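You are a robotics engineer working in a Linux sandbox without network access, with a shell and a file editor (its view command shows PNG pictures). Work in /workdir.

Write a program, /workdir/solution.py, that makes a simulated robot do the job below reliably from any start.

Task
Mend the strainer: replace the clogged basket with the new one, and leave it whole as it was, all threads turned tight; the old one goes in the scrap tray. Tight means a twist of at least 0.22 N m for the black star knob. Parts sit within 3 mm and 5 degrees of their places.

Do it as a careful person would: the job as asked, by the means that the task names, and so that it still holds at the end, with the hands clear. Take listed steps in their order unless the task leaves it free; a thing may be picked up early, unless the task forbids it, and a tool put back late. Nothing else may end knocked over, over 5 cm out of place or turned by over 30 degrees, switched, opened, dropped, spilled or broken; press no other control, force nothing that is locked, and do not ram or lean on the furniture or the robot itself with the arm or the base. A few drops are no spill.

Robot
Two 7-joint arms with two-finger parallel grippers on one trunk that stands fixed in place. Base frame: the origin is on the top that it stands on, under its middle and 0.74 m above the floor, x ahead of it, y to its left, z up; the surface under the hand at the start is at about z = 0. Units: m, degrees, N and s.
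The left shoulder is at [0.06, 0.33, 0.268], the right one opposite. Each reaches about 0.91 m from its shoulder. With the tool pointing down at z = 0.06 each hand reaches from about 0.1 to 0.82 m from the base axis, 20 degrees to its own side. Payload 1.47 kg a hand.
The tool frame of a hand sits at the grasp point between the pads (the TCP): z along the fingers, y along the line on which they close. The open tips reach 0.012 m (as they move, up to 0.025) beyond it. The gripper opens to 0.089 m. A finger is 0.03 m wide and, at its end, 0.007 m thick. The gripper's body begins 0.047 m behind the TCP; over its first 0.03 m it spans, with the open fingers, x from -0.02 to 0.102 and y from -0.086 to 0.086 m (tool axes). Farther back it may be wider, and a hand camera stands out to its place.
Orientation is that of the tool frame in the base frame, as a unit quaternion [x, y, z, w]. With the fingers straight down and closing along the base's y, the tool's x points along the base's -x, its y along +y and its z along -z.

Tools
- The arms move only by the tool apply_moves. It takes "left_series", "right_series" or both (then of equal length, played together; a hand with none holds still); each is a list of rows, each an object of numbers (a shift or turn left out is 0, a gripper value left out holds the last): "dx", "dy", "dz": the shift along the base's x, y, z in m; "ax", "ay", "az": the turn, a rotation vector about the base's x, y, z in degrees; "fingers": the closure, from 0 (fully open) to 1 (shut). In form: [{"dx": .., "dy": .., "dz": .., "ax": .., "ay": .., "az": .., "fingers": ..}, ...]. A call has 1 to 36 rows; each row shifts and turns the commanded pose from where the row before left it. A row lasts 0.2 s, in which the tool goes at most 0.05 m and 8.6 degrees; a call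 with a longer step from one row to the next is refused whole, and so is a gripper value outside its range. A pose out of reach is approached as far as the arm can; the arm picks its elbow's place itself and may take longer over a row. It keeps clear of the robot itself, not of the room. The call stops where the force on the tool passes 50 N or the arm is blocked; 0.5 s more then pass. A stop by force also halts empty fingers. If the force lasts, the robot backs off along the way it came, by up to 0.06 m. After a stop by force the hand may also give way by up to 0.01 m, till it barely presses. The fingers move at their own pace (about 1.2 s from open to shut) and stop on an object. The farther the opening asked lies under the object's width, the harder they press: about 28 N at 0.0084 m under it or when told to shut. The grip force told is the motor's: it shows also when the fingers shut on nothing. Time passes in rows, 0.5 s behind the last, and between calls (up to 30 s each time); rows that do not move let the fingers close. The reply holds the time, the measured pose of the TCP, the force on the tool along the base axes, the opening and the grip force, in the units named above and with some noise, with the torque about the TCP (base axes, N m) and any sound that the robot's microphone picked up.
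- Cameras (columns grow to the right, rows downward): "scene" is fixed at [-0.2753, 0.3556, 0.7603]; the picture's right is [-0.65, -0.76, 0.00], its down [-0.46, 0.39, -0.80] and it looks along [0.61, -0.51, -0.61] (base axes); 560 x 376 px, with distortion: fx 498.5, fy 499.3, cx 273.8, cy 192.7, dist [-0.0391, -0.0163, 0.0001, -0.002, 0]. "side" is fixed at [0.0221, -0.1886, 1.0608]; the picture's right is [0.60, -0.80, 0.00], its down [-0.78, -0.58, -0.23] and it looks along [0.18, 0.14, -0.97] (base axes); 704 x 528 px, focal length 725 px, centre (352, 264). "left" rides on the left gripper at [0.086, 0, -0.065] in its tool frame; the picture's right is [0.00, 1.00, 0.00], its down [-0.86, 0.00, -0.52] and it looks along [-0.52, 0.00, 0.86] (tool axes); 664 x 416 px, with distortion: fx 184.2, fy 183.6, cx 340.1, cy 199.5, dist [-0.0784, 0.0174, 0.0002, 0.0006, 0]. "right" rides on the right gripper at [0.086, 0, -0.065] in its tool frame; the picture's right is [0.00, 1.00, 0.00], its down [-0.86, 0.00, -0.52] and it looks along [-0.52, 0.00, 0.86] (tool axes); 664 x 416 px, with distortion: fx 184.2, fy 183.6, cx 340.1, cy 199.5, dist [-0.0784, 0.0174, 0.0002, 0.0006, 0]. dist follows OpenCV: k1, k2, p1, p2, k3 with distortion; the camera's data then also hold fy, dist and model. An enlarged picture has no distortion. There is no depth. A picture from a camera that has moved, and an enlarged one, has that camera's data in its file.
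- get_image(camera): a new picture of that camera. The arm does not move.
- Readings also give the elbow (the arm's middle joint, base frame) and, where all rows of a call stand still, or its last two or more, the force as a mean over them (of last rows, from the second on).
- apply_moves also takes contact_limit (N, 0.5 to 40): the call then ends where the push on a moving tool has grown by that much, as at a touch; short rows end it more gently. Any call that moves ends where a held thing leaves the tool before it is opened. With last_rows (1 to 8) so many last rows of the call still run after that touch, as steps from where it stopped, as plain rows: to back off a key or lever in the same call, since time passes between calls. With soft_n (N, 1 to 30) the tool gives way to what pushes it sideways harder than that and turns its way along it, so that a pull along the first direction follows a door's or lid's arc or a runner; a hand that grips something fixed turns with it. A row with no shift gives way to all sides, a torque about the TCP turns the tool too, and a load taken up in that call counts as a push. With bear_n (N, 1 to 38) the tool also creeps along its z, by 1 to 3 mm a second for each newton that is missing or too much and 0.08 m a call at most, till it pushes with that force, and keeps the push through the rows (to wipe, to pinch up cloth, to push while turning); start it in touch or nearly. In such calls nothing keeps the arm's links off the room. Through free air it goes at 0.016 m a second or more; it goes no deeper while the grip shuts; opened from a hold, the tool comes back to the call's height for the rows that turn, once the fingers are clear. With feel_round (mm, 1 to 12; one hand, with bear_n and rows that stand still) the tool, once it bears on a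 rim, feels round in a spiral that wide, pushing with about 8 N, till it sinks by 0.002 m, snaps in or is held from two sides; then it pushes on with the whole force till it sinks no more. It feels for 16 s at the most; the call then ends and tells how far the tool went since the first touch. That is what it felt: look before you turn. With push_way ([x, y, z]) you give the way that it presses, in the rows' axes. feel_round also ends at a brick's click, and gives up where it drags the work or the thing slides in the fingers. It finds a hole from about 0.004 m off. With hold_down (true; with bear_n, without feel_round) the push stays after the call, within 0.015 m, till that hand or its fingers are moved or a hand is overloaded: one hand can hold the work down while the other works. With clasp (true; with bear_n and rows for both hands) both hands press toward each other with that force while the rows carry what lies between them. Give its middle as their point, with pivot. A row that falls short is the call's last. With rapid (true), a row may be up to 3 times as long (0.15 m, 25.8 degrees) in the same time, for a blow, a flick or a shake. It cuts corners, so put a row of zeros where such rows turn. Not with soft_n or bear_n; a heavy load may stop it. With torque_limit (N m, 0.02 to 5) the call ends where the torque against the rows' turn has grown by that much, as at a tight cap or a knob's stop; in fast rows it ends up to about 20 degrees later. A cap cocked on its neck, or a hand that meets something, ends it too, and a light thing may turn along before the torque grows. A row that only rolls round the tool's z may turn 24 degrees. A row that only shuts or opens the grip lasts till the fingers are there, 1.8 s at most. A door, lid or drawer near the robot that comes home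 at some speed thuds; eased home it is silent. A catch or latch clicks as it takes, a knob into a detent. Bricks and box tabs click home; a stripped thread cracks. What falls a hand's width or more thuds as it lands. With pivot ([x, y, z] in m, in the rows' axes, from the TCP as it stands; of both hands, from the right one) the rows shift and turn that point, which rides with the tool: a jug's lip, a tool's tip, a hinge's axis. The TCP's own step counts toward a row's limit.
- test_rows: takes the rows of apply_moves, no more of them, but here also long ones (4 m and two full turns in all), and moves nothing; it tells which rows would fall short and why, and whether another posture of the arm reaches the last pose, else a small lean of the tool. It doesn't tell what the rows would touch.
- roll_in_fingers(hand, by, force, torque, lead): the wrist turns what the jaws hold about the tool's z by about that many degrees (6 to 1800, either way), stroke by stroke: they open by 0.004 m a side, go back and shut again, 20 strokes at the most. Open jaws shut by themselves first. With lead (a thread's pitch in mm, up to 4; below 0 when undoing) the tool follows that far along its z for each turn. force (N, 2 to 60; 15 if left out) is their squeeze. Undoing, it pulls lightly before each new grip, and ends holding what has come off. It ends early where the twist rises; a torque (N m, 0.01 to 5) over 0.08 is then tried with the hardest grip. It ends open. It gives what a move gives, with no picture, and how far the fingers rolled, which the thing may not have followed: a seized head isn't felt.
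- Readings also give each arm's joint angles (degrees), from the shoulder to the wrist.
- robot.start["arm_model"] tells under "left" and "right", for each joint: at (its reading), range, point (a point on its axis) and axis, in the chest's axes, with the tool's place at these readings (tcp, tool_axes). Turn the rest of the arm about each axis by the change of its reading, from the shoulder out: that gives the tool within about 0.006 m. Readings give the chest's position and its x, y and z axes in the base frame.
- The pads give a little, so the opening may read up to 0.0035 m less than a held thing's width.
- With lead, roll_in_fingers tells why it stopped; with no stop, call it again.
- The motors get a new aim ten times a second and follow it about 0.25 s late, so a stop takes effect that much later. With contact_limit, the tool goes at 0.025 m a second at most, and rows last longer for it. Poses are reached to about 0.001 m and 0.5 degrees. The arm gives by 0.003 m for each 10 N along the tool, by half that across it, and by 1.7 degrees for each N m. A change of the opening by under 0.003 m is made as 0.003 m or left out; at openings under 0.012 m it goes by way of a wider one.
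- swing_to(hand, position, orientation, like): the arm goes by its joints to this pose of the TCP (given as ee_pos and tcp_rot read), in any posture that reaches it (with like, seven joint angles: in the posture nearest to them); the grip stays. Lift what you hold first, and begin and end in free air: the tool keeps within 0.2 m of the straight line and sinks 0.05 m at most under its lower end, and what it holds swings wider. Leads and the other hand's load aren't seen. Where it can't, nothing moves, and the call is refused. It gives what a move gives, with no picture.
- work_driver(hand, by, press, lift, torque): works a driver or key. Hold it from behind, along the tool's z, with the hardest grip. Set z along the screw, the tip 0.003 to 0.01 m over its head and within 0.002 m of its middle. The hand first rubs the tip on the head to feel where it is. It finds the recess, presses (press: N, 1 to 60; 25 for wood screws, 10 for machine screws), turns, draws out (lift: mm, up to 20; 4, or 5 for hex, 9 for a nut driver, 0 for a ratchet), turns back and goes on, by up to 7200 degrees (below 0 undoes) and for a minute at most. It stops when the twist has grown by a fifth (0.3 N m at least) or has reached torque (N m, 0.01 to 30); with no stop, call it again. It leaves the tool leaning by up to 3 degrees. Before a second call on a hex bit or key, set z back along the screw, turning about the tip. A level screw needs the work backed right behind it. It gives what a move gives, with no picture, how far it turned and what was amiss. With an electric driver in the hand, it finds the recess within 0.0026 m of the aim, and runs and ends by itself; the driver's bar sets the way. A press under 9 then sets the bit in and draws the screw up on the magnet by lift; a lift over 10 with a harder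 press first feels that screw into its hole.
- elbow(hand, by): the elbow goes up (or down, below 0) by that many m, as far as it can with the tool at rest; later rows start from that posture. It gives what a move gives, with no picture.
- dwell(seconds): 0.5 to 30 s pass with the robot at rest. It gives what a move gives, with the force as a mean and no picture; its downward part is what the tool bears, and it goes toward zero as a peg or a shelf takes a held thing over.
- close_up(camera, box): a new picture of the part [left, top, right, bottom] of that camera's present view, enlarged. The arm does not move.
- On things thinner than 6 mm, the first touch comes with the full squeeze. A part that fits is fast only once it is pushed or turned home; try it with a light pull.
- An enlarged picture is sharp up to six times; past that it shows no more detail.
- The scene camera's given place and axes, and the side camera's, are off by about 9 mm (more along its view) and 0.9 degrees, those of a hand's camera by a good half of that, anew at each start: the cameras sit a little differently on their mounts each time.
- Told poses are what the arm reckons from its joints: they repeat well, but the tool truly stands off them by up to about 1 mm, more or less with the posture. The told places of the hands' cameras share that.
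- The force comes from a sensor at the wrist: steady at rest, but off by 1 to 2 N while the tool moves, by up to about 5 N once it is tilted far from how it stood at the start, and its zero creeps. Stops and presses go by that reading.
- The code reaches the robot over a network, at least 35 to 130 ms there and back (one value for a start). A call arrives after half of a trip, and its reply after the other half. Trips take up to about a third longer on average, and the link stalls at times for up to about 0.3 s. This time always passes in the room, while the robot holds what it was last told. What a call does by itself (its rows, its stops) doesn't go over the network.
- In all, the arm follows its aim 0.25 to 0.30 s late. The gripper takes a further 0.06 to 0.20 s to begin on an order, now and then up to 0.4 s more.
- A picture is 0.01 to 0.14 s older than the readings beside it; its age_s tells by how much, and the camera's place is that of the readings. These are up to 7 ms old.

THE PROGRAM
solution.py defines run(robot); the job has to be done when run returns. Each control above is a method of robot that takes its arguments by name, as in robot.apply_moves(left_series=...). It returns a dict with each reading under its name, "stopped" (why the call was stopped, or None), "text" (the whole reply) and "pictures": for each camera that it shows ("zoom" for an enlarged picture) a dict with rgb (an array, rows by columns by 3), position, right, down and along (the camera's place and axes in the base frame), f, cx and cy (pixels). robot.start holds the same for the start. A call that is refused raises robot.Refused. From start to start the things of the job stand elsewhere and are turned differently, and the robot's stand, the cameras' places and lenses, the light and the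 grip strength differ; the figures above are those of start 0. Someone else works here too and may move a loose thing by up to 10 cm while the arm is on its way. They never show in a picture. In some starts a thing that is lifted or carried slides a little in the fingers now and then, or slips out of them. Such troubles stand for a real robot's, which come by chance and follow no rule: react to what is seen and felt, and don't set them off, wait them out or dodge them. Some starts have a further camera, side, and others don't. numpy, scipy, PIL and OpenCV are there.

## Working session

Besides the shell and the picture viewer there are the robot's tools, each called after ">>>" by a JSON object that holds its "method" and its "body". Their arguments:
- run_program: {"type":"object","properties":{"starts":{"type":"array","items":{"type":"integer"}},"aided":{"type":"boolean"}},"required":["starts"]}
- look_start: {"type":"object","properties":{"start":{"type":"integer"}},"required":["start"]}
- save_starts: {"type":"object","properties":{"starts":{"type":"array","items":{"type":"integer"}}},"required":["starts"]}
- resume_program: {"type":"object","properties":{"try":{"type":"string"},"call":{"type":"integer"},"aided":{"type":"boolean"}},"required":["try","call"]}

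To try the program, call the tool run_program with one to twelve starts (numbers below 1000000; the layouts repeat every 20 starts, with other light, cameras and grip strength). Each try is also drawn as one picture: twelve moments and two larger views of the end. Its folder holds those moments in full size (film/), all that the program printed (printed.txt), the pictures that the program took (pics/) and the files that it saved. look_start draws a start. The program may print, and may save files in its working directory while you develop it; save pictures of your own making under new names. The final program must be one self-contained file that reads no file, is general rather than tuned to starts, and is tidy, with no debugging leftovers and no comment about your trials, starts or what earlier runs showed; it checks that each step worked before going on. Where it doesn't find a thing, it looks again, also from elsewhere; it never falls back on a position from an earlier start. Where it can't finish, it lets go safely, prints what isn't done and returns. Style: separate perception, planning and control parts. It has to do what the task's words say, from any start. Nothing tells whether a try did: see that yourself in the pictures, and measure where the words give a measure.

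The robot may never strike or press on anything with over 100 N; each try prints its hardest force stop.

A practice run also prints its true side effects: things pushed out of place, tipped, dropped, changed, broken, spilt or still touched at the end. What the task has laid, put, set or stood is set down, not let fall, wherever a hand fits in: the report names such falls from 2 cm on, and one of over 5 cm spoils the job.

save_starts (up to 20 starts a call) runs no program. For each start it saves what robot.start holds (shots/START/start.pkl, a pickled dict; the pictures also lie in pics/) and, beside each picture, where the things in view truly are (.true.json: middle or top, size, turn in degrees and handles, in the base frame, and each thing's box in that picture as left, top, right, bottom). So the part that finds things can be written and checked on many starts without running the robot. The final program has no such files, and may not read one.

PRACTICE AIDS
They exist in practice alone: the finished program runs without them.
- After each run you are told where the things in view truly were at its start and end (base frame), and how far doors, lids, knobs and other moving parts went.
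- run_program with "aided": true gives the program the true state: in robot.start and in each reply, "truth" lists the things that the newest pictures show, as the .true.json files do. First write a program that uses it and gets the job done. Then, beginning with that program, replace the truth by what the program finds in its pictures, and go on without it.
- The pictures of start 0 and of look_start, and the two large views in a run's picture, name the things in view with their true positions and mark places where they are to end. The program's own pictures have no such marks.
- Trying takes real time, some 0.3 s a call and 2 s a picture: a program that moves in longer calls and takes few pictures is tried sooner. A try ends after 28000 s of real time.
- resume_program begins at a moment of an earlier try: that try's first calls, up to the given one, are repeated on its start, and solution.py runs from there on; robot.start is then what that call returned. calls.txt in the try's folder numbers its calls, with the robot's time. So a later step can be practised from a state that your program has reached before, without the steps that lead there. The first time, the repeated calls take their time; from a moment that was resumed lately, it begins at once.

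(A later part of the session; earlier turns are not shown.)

```bash
cd /workdir; ls; ls dev runs v | head -100; cat dev/xlib.py; cat dev/kin.py
```

```text
dev
pics
runs
shots
solution.py
start0
v
dev:
e1.py
e2.py
e3.py
e4.py
e5.py
e6.py
e7.py
e8.py
e9.py
k1.py
kin.py
m.py
xlib.py

runs:
002_start10
003_start16
004_start16
005_start16
006_start16
007_start16
008_start16
009_start16
010_start9
011_start0
011_start1
011_start11
011_start13
011_start14
011_start17
011_start2
011_start4
011_start5
011_start9

v:
leaf.png
leaf2.png
ov0.png
ov1.png
ov2.png
ov3.png
ov4.png
t.png
import numpy as np, cv2, json, time
from scipy.spatial.transform import Rotation as Rot
np.set_printoptions(precision=4,suppress=True,linewidth=200)
def down(yaw):
    """tool down; camera side (tool x) points along heading yaw (deg)"""
    a=np.radians(yaw); x=np.array([np.cos(a),np.sin(a),0]); z=np.array([0,0,-1.]); return np.c_[x,np.cross(z,x),z]
T0=time.time()
class X:
    def __init__(s,robot):
        s.r=robot; s.last=robot.start; s.n=0
    def do(s,name,show=False,**k):
        r=getattr(s.r,name)(**k); s.n+=1
        if 'left_ee_pos' in r: s.last=r
        if show: print(f'--{s.n} {name}:',r['text'])
        return r
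    def pos(s,h): return np.array(s.last[h+'_ee_pos'])
    def rot(s,h): return Rot.from_quat(s.last[h+'_tcp_rot']).as_matrix()
    def yaw(s,h): R=s.rot(h); return np.degrees(np.arctan2(R[1,0],R[0,0]))
    def rep(s,h,tag=''):
        r=s.last
        ex=[l.replace("joints allow a turn about the tool's z of",'') for l in r['text'].split('\n') if not l.startswith(('left_','right_','chest','clock','left joints','right joints','stops so far','stopped'))]
        print(f"{s.n:3d} {tag} t={r['clock']}/{time.time()-T0:.0f} {h[0]} p={s.pos(h)} yaw={s.yaw(h):.1f} F={r[h+'_wrist_force']} T={r[h+'_torque']} gap={r[h+'_finger_gap']} gf={r[h+'_gripper_force']} {(r['stopped'] or '')[:70]}",' | '.join(ex))
    def rows(s,h,dp,rv,step=0.04,astep=8,f=None):
        n=int(max(1,np.ceil(np.linalg.norm(dp)/step),np.ceil(np.linalg.norm(rv)/astep)))
        row=dict(zip(['dx','dy','dz','ax','ay','az'],[float(v) for v in np.r_[dp,rv]/n]))
        if f is not None: row['fingers']=f
        return [dict(row) for _ in range(n)]
    def go(s,h,p=None,R=None,step=0.04,f=None,tag='go',**k):
        dp=np.zeros(3) if p is None else np.array(p)-s.pos(h)
        rv=np.zeros(3) if R is None else Rot.from_matrix(R@s.rot(h).T).as_rotvec(degrees=True)
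        rows=s.rows(h,dp,rv,step,f=f)
        while rows:
            r=s.do('apply_moves',**{h+'_series':rows[:36]},**k); rows=rows[36:]
            if r['stopped']: break
        s.rep(h,tag); return r
    def by(s,h,dp,az=0,step=0.04,f=None,tag='by',**k):
        r=s.do('apply_moves',**{h+'_series':s.rows(h,np.array(dp,float),np.array([0,0,az]),step,f=f)},**k); s.rep(h,tag); return r
    def grip(s,h,gap):
        r=s.do('apply_moves',**{h+'_series':[{'fingers':float(np.clip(1-gap/0.089,0,1))}]}); s.rep(h,f'grip {gap}'); return r
    def save(s,name,p):
        cv2.imwrite(name+'.png',p['rgb'][:,:,::-1])
        json.dump({k:(v.tolist() if hasattr(v,'tolist') else v) for k,v in p.items() if k!='rgb'}|{k:s.last[k] for k in s.last if k.endswith(('ee_pos','tcp_rot','gap'))},open(name+'.json','w'))
    def pic(s,cam,name):
        r=s.do('get_image',camera=cam); s.save(name,r['pictures'][cam]); return r
    def zoom(s,cam,box,name):
        r=s.do('close_up',camera=cam,box=[int(round(b)) for b in box]); s.save(name,r['pictures']['zoom']); return r
    def fixed(s,cam):
        if not hasattr(s,'fx'): s.fx=dict(s.r.start['pictures'])
        if cam not in s.fx: s.fx[cam]=s.do('get_image',camera=cam)['pictures'][cam]
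        return s.fx[cam]
    def handcam(s,h):
        R=s.rot(h); c=s.pos(h)+R@[0.086,0,-0.065]
        return c,R@np.array([[0,1,0],[-0.8558,0,-0.5173],[-0.5173,0,0.8558]]).T
    def zoomat(s,cam,P,rad,name):
        if cam in('left','right'):
            c,A=s.handcam(cam); f,cx,cy,W,H=184.2,340,200,664,416
        else:
            p=s.fixed(cam); c=p['position'];A=np.c_[p['right'],p['down'],p['along']];f,cx,cy=p['f'],p['cx'],p['cy'];H,W=p['rgb'].shape[:2]
        q=(np.array(P)-c)@A; u=cx+f*q[0]/q[2]; v=cy+f*q[1]/q[2]; hh=min(f*rad/q[2],H/2); ww=hh*W/H
        u=np.clip(u,ww,W-ww); v=np.clip(v,hh,H-hh)
        return s.zoom(cam,[u-ww,v-hh,u+ww,v+hh],name)
    def truth(s,r=None,names=None):
        for t in (r or s.last).get('truth',[]):
            if names is None or any(n in t['name'] for n in names): print('    ',*[v for k,v in t.items() if k!='box'])
import numpy as np
from scipy.spatial.transform import Rotation as Rot
class Kin:
    def __init__(s,m,chest=(0,0,0.268)):
        s.at=np.array(m['at']); s.lim=np.array(m['range']); s.pt=np.array(m['point'])+chest; s.ax=np.array(m['axis']); s.ax/=np.linalg.norm(s.ax,axis=1)[:,None]
        s.tcp=np.array(m['tcp'])+chest; s.R=Rot.from_matrix(np.array(m['tool_axes']).T).as_matrix()
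    def fk(s,q):
        R=np.eye(3);t=np.zeros(3);P=[];A=[]
        for p,a,d in zip(s.pt,s.ax,np.radians(q-s.at)):
            P.append(R@p+t);A.append(R@a)
            r=Rot.from_rotvec(a*d).as_matrix(); t=t+R@(p-r@p); R=R@r
        return R@s.tcp+t,R@s.R,np.array(P),np.array(A)
    def ik(s,p,R,q,lock3=True):
        q=np.array(q,float)
        for i in range(100):
            t,Rt,P,A=s.fk(q); e=np.r_[p-t,0.3*Rot.from_matrix(R@Rt.T).as_rotvec()]
            if np.linalg.norm(e)<2e-4: return q
            J=np.r_[np.cross(A,t-P).T,0.3*A.T]
            if lock3: J[:,2]=0
            dq=np.degrees(J.T@np.linalg.solve(J@J.T+1e-4*np.eye(6),e)); dq*=min(1,15/abs(dq).max()); q=np.clip(q+dq,s.lim[:,0],s.lim[:,1])
        return None
```

View /workdir/start0/pics/000_scene.png

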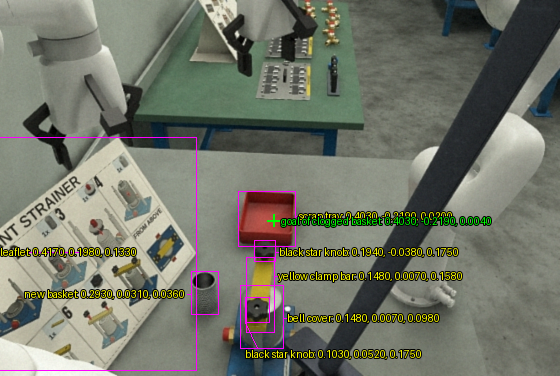

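```bash
cd /workdir; cat dev/e9.py; cat dev/m.py; python3 - <<'E'
import json,glob,pickle
for s in range(20):
    fs=sorted(glob.glob(f'shots/{s}/pics/*.true.json'))
    T={}
    for f in fs:
        d=json.load(open(f))
        L=d if isinstance(d,list) else d.get('things',d)
        for t in L:
            T.setdefault(t['name'],t)
    if s==0: print(json.dumps(L)[:1500])
    print(s,[f.split('_')[-1][:-10] for f in fs],' '.join(f"{n[:9]}={[round(v,3) for v in (t.get('middle') or t.get('top'))[:2]]},{t.get('turn')}" for n,t in T.items() if 'knob' not in n and 'bell' not in n))
E
```

```text
import pickle
SH={'left':np.array([0.06,0.33]),'right':np.array([0.06,-0.33])}
def sw(x,h,p,yaw):
    az=np.degrees(np.arctan2(*(np.array(p[:2])-SH[h])[::-1])); sg=-1 if h=='left' else 1
    like=[sg*az,-20,0,120,0,80,-sg*((yaw-az+180)%360-180)]
    try:
        r=x.do('swing_to',hand=h,position=list(map(float,p)),orientation=Rot.from_matrix(down(yaw)).as_quat().tolist(),like=like); x.rep(h,'swing'); print(np.round(like),r[h+'_joint angles'],r[h+'_elbow'])
    except x.r.Refused as e: print('refused',e)
def run(robot):
    x=X(robot); D={'truth':robot.start['truth']}
    for c,p in robot.start['pictures'].items(): D['start_'+c]=p
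    bar=[t for t in robot.start['truth'] if 'bar' in t['name']][0]; S=np.array(bar['centre'][:2])
    home={'left':[0.33,0.30,0.42],'right':[0.33,-0.30,0.42]}
    for h in sorted(home,key=lambda h:abs(x.pos(h)[1]) ): sw(x,h,home[h],0)
    for c in robot.start['pictures']: D['home_'+c]=x.do('get_image',camera=c)['pictures'][c]
    for h in home:
        az=np.degrees(np.arctan2(*(S-SH[h])[::-1]))
        for i,dy in enumerate((-110,0,110)):
            yaw=az+dy; p=np.r_[S-0.03*down(yaw)[:2,0],0.29]
            if i==0: sw(x,h,p+[0,0,0.04],yaw)
            x.go(h,p,down(yaw)); x.do('apply_moves',**{h+'_series':[{}]})
            D[f'cal_{h}{i}']=x.do('get_image',camera=h)['pictures'][h]
            c,A=x.handcam(h); q=(np.r_[S,0.16]-c)@A; u=340+184*q[0]/q[2]; v=200+184*q[1]/q[2]
            D[f'calz_{h}{i}']=x.do('close_up',camera=h,box=[int(u-150),int(v-104),int(u+150),int(v+84)])['pictures']['zoom']
        x.by(h,[0,0,0.05]); sw(x,h,home[h],0)
    pickle.dump(D,open('D.pkl','wb'))
import sys,cv2,numpy as np,glob
# montage: m.py out cols height files...
out,cols,H=sys.argv[1],int(sys.argv[2]),int(sys.argv[3]); ims=[]
for f in sys.argv[4:]:
    im=cv2.imread(f)
    if im is None: print('missing',f); continue
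    im=cv2.resize(im,(int(im.shape[1]*H/im.shape[0]),H),interpolation=cv2.INTER_AREA)
    cv2.putText(im,f.split('/')[-1][:-4],(4,16),0,0.5,(0,255,255),1); ims.append(im)
W=max(i.shape[1] for i in ims); ims=[np.pad(i,((0,0),(0,W-i.shape[1]),(0,0))) for i in ims]
while len(ims)%cols: ims.append(np.zeros_like(ims[0]))
cv2.imwrite('/workdir/v/'+out+'.png',np.vstack([np.hstack(ims[i:i+cols]) for i in range(0,len(ims),cols)]))
[{"name": "new basket", "centre": [0.293, 0.031, 0.036], "size": [0.046, 0.046, 0.072], "yaw": 72.0, "tilt": 0, "foot_top_z": [0.0, 0.072], "box": [323, 166, 355, 211]}, {"name": "bell cover", "centre": [0.148, 0.007, 0.098], "size": [0.072, 0.072, 0.108], "yaw": -45.0, "tilt": 0, "foot_top_z": [0.044, 0.152], "box": [263, 235, 317, 299]}, {"name": "yellow clamp bar", "centre": [0.148, 0.007, 0.158], "size": [0.168, 0.03, 0.012], "yaw": -45.0, "tilt": 0, "foot_top_z": [0.152, 0.164], "box": [219, 234, 352, 277]}, {"name": "black star knob", "centre": [0.103, 0.052, 0.175], "size": [0.035, 0.035, 0.022], "yaw": -45.0, "tilt": 0, "foot_top_z": [0.164, 0.186], "box": [218, 243, 249, 273]}, {"name": "black star knob", "centre": [0.194, -0.038, 0.175], "size": [0.035, 0.035, 0.022], "yaw": -45.0, "tilt": 0, "foot_top_z": [0.164, 0.186], "box": [320, 229, 350, 259]}, {"name": "scrap tray", "top": [0.403, -0.219, 0.004], "size": [0.144, 0.114], "yaw": -45.0}, {"name": "leaflet", "centre": [0.417, 0.198, 0.133], "size": [0.42, 0.193, 0.265], "yaw": -63.0, "tilt": 0, "foot_top_z": [0.0, 0.265], "box": [145, 0, 456, 154]}, {"name": "scrap tray", "centre": [0.403, -0.219, 0.02], "size": [0.15, 0.12, 0.04], "yaw": -45.0, "tilt": 0, "foot_top_z": [0.0, 0.04], "box": [461, 184, 578, 279]}]Traceback (most recent call last):
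  File "<stdin>", line 11, in <module>
  File "<stdin>", line 11, in <genexpr>
TypeError: 'NoneType' object is not subscriptable
```

View /workdir/v/leaf.png

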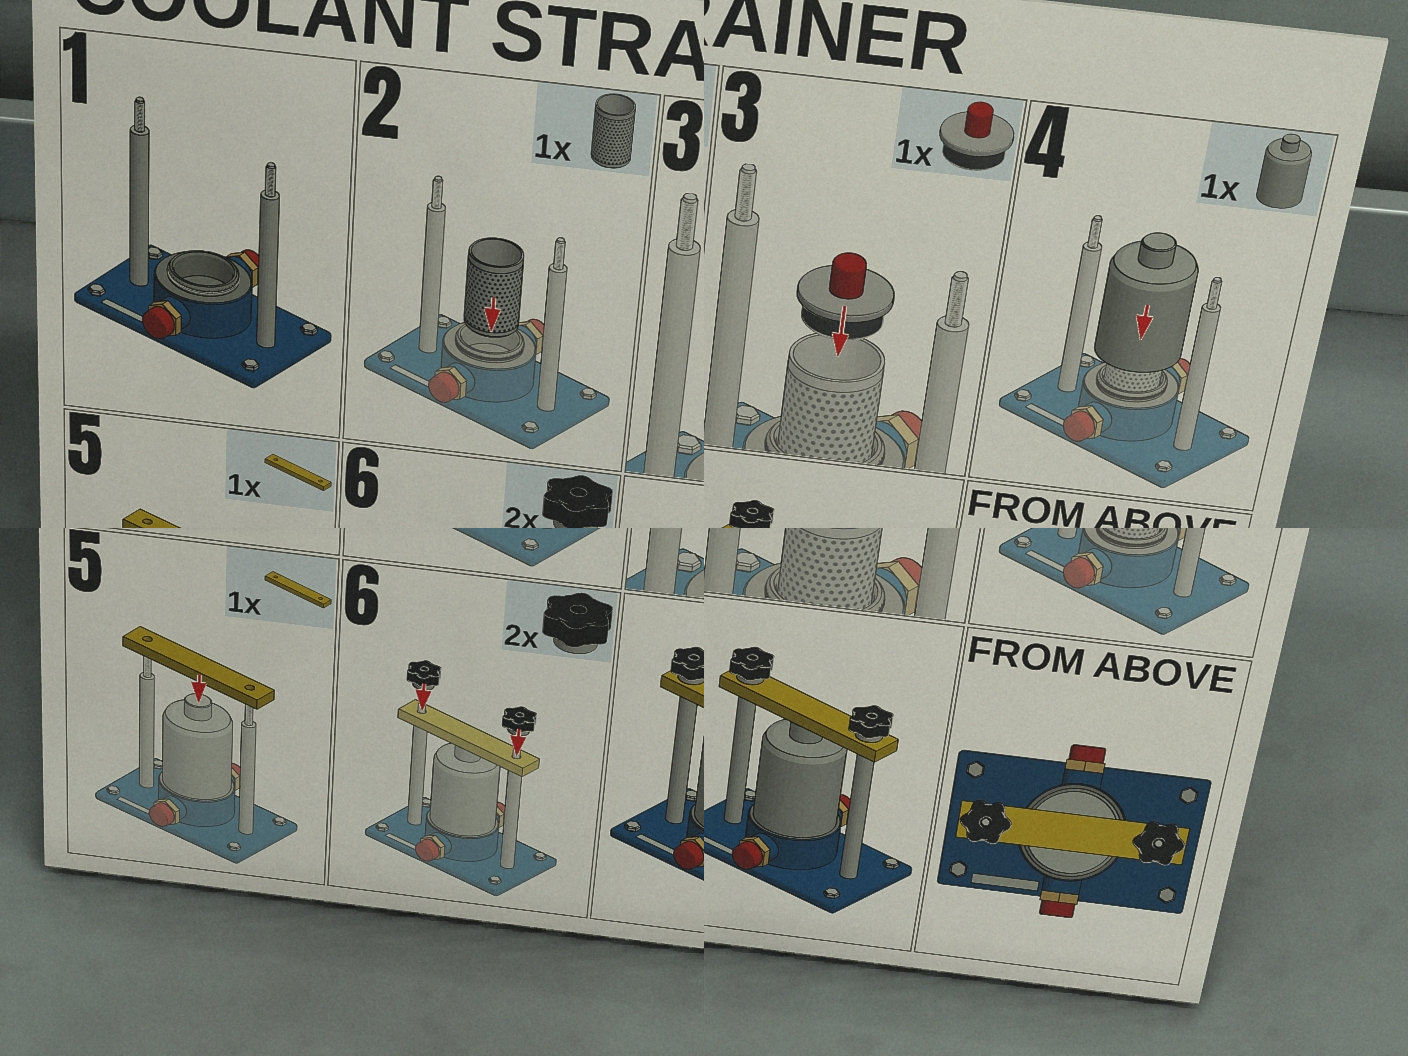

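```bash
cd /workdir; python3 - <<'E'
import json,glob,pickle
for s in range(20):
    fs=sorted(glob.glob(f'shots/{s}/pics/*.true.json'))
    T={}
    for f in fs:
        L=json.load(open(f))
        for t in L:
            if 'centre' in t: T.setdefault(t['name'],t)
    st=pickle.load(open(f'shots/{s}/start.pkl','rb'))
    print(s,''.join(f.split('_')[-1][:2] for f in fs),' '.join(f"{n.split()[-1][:6]}=({t['centre'][0]:.3f},{t['centre'][1]:.3f},{t['centre'][2]:.3f},{t['yaw']:.0f})" for n,t in T.items() if 'knob' not in n and 'bell' not in n), 'L',[round(v,2) for v in st['left_ee_pos']],'R',[round(v,2) for v in st['right_ee_pos']])
print(st.keys()); print(st['arm_model']['left']); print(st['pictures']['scene'].keys())
E
python3 dev/m.py t 3 330 runs/011_start1/pics/*right*.png 2>&1 | head; ls runs/011_start1/pics | head -50
```

```text
0 leriscsi  L [0.36, 0.14, 0.38] R [0.35, -0.18, 0.43]
1 leriscsi  L [0.31, -0.06, 0.41] R [0.35, -0.46, 0.47]
2 leriscsi  L [0.32, -0.03, 0.46] R [0.4, -0.49, 0.37]
3 leriscsi  L [0.32, -0.05, 0.42] R [0.45, -0.44, 0.37]
4 leriscsi  L [0.37, 0.14, 0.46] R [0.37, -0.13, 0.45]
5 leriscsi  L [0.43, 0.43, 0.36] R [0.39, 0.01, 0.4]
6 leriscsi  L [0.35, 0.17, 0.4] R [0.37, -0.14, 0.4]
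7 leriscsi  L [0.39, 0.0, 0.41] R [0.32, -0.34, 0.4]
8 leriscsi  L [0.39, -0.02, 0.41] R [0.36, -0.44, 0.47]
9 leriscsi  L [0.39, -0.02, 0.4] R [0.4, -0.49, 0.41]
10 leriscsi  L [0.35, 0.18, 0.47] R [0.35, -0.17, 0.42]
11 leriscsi  L [0.37, 0.12, 0.46] R [0.35, -0.18, 0.47]
12 leriscsi  L [0.36, 0.15, 0.45] R [0.38, -0.09, 0.44]
13 leriscsi  L [0.36, 0.16, 0.36] R [0.37, -0.13, 0.42]
14 leriscsi  L [0.32, -0.04, 0.47] R [0.37, -0.37, 0.36]
15 leriscsi  L [0.32, -0.04, 0.42] R [0.41, -0.52, 0.43]
16 leriscsi  L [0.32, -0.05, 0.37] R [0.4, -0.45, 0.47]
17 leriscsi  L [0.37, 0.12, 0.43] R [0.37, -0.12, 0.4]
18 leriscsi  L [0.46, 0.02, 0.38] R [0.34, -0.32, 0.39]
19 leriscsi  L [0.4, 0.48, 0.47] R [0.32, -0.03, 0.47]
dict_keys(['stopped', 'text', 'clock', 'left_ee_pos', 'left_tcp_rot', 'left_wrist_force', 'left_torque', 'left_finger_gap', 'left_gripper_force', 'left_joint angles', 'left_elbow', 'right_ee_pos', 'right_tcp_rot', 'right_wrist_force', 'right_torque', 'right_finger_gap', 'right_gripper_force', 'right_joint angles', 'right_elbow', 'chest position', 'chest axes', 'pictures', 'arm_model'])
{'at': [-69.29, -18.12, 33.99, 90.84, 10.45, 104.08, 145.87], 'range': [[-175.0, 175.0], [-116.0, 118.0], [-175.0, 175.0], [-3.0, 181.0], [-175.0, 175.0], [-95.0, 178.0], [-175.0, 175.0]], 'point': [[0.06, 0.33, 0.0], [0.06, 0.33, 0.0], [0.0278, 0.2448, 0.2785], [0.0699, 0.2731, 0.292], [0.3373, 0.4374, 0.4495], [0.3373, 0.4374, 0.4495], [0.4004, 0.4798, 0.3526]], 'axis': [[0.0, 0.0, -1.0], [-0.9354, 0.3536, 0.0], [0.11, 0.2909, -0.9504], [-0.5878, 0.7901, 0.1739], [-0.8031, -0.5437, -0.2439], [-0.5602, 0.8284, -0.0021], [-0.0018, 0.0013, 1.0]], 'slides': [False, False, False, False, False, False, False], 'tcp': [0.4007, 0.4796, 0.2028], 'tool_axes': [[-1.0, 0.0011, -0.0018], [0.0011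, 1.0, -0.0013], [0.0018, -0.0013, -1.0]]}
dict_keys(['position', 'right', 'down', 'along', 'f', 'cx', 'cy', 'fy', 'dist', 'model', 'age_s', 'rgb'])
000_left.json
000_left.png
000_right.json
000_right.png
000_scene.json
000_scene.png
000_side.json
000_side.png
004_scene.json
004_scene.png
005_right.json
005_right.png
006_left.json
006_left.png
007_side.json
007_side.png
012_left.json
012_left.png
013_zoom.json
013_zoom.png
016_left.json
016_left.png
017_zoom.json
017_zoom.png
021_left.json
021_left.png
022_zoom.json
022_zoom.png
029_right.json
029_right.png
030_zoom.json
030_zoom.png
034_right.json
034_right.png
035_zoom.json
035_zoom.png
039_right.json
039_right.png
040_zoom.json
040_zoom.png
```

```bash
cd /workdir; python3 - <<'E'
import json,glob,pickle
for s in range(20):
    fs=sorted(glob.glob(f'shots/{s}/pics/*.true.json'))
    T={}
    for f in fs:
        L=json.load(open(f))
        if isinstance(L,dict): 
            if s==0: print(L.keys())
            L=[v for v in L.values() if isinstance(v,list)][0]
        for t in L:
            if isinstance(t,dict) and 'centre' in t: T.setdefault(t['name'],t)
    print(s,' '.join(f"{n.split()[-1][:6]}=({t['centre'][0]:.3f},{t['centre'][1]:.3f},{t['yaw']:.0f})" for n,t in T.items() if 'knob' not in n and 'bell' not in n))
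E
ls shots/0/pics; head -c 600 shots/0/pics/*side*.true.json
```

```text
dict_keys(['time_s', 'things'])
dict_keys(['time_s', 'things'])
dict_keys(['time_s', 'things'])
dict_keys(['time_s', 'things'])
0 basket=(0.293,0.031,72) bar=(0.148,0.007,-45) leafle=(0.417,0.198,-63) tray=(0.403,-0.219,-45)
1 basket=(0.151,-0.197,54) bar=(0.260,-0.150,-90) leafle=(0.513,-0.054,-92)
2 basket=(0.218,-0.002,-47) bar=(0.310,-0.100,-90) tray=(0.330,-0.440,-90)
3 basket=(0.199,-0.241,-33) bar=(0.260,-0.050,-90) leafle=(0.502,-0.025,-79) tray=(0.280,-0.390,-90)
4 basket=(0.502,0.174,94) bar=(0.500,-0.010,180) leafle=(0.514,-0.257,161)
5 basket=(0.244,0.096,46) bar=(0.361,0.205,-135) body=(0.399,0.506,-122) leafle=(0.563,0.019,-127)
6 basket=(0.310,0.041,-107) bar=(0.148,0.007,-45) leafle=(0.347,0.332,-47) tray=(0.366,-0.137,115)
7 basket=(0.186,-0.146,99) bar=(0.310,-0.100,-90) leafle=(0.522,0.015,-90) tray=(0.330,-0.440,-90)
8 basket=(0.314,-0.295,113) bar=(0.310,-0.100,-90) leafle=(0.572,-0.043,-101)
9 basket=(0.004,-0.223,40) bar=(0.210,-0.100,-90) leafle=(0.535,-0.109,-100)
10 basket=(0.483,-0.104,118) bar=(0.500,0.010,0) body=(0.260,-0.176,13)
11 basket=(0.665,-0.040,168) bar=(0.500,-0.010,180)
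12 basket=(0.605,0.139,-148) bar=(0.500,0.010,0) body=(0.260,-0.176,13)
13 basket=(0.701,0.107,78) bar=(0.500,0.010,0) leafle=(0.444,0.360,-10) body=(0.260,-0.176,13)
14 basket=(0.298,-0.209,161) bar=(0.260,-0.050,-90) tray=(0.280,-0.390,-90) leafle=(0.559,-0.091,-107)
15 basket=(0.399,-0.278,-68) bar=(0.260,-0.050,-90) leafle=(0.505,0.064,-73)
16 basket=(0.355,-0.307,-128) bar=(0.310,-0.100,-90) leafle=(0.545,0.016,-102) body=(0.124,0.140,-77)
17 basket=(0.673,-0.096,16) bar=(0.500,0.010,0) body=(0.260,-0.176,13)
18 basket=(0.410,-0.129,117) bar=(0.260,-0.050,-90) leafle=(0.612,0.066,-82) tray=(0.283,-0.310,-20)
19 basket=(0.301,-0.028,-168) bar=(0.361,0.205,-135)
000_left.json
000_left.png
000_left.true.json
000_right.json
000_right.png
000_right.true.json
000_scene.json
000_scene.png
000_scene.true.json
000_side.json
000_side.png
000_side.true.json
{"time_s": 0.0, "things": [{"name": "new basket", "centre": [0.293, 0.031, 0.036], "size": [0.046, 0.046, 0.072], "yaw": 72.0, "tilt": 0, "foot_top_z": [0.0, 0.072], "box": [323, 166, 355, 211]}, {"name": "bell cover", "centre": [0.148, 0.007, 0.098], "size": [0.072, 0.072, 0.108], "yaw": -45.0, "tilt": 0, "foot_top_z": [0.044, 0.152], "box": [263, 235, 317, 299]}, {"name": "yellow clamp bar", "centre": [0.148, 0.007, 0.158], "size": [0.168, 0.03, 0.012], "yaw": -45.0, "tilt": 0, "foot_top_z": [0.152, 0.164], "box": [219, 234, 352, 277]}, {"name": "black star knob", "centre": [0.103, 0.052, 0.
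```

```bash
cd /workdir; df -h . | tail -1; du -sh runs; cat dev/e7.py | head -70; python3 - <<'E'
import pickle
D=pickle.load(open('runs/011_start1/D.pkl','rb'))
print({k:(v if k!='rgb' else v.shape) for k,v in D['calz_left1'].items()})
print({k:(v if k!='rgb' else v.shape) for k,v in D['cal_left1'].items()})
E
sed -n 1,12p runs/008_start16/calls.txt | cut -c1-220; cat runs/011_start1/pics/013_zoom.json
```

```text
/dev/vda        252G  1.9G   80G   3% /
386M	runs
def run(robot):
    x=X(robot); h='right'
    x.by(h,[0,0,-0.001])
    for i in range(16):
        n=8; y0=x.yaw(h)
        r=x.do('apply_moves',**{h+'_series':[{'az':-22.5,'dz':-0.00125*22.5/360}]*n},torque_limit=0.1); x.rep(h,'turn')
        if r['stopped']: break
        r=x.do('apply_moves',**{h+'_series':[{'fingers':1-0.046/0.089}]+[{'az':22.5}]*n+[{},{'fingers':1}]})
        if i%4==0: r=x.do('close_up',camera='scene',box=[200,150,350,250]); x.truth(r,['knob'])
    r=x.do('close_up',camera='scene',box=[200,150,350,250]); x.truth(r,['knob'])
    for i in range(25):
        r=x.do('apply_moves',**{h+'_series':[{'az':-2},{'az':-2},{},{}]}); x.rep(h,'tight')
        if 'crack' in r['text']: break
{'position': array([ 0.2809, -0.202 ,  0.3543]), 'right': array([-0.9225, -0.3861,  0.004 ]), 'down': array([-0.3283,  0.79  ,  0.5179]), 'along': array([-0.2031,  0.4764, -0.8555]), 'f': 373.9, 'cx': 335.3, 'cy': 340.8, 'age_s': 0.019, 'rgb': (415, 664, 3)}
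{'position': array([ 0.2809, -0.202 ,  0.3543]), 'right': array([-0.9225, -0.3861,  0.004 ]), 'down': array([-0.3283,  0.79  ,  0.5179]), 'along': array([-0.2031,  0.4764, -0.8555]), 'f': 184.2, 'cx': 340.1, 'cy': 199.5, 'fy': 183.6, 'dist': array([-0.0784,  0.0174,  0.0002,  0.0006,  0.    ]), 'model': 'radial', 'age_s': 0.039, 'rgb': (416, 664, 3)}
1 3.0 s apply_moves
2 5.7 s apply_moves
3 7.0 s apply_moves
4 8.4 s apply_moves
5 11.0 s apply_moves
6 15.8 s apply_moves
7 18.4 s apply_moves
8 24.0 s apply_moves
9 26.6 s apply_moves
10 31.4 s apply_moves
11 34.1 s apply_moves
12 39.1 s apply_moves
{"position": [0.2028, -0.1524, 0.3552], "right": [-0.046, 0.999, -0.0017], "down": [0.8548, 0.0402, 0.5174], "along": [0.517, 0.0224, -0.8557], "f": 373.9, "cx": 333.0, "cy": 340.8, "age_s": 0.026}
```

```bash
cd /workdir; python3 dev/m.py t 3 330 runs/011_start1/pics/0{12,16,21}_left.png runs/011_start13/pics/0{12,16,21}_left.png runs/011_start4/pics/0{12,16,21}_left.png runs/011_start0/pics/0{12,16,21}_left.png
```

```text
(no output)
```

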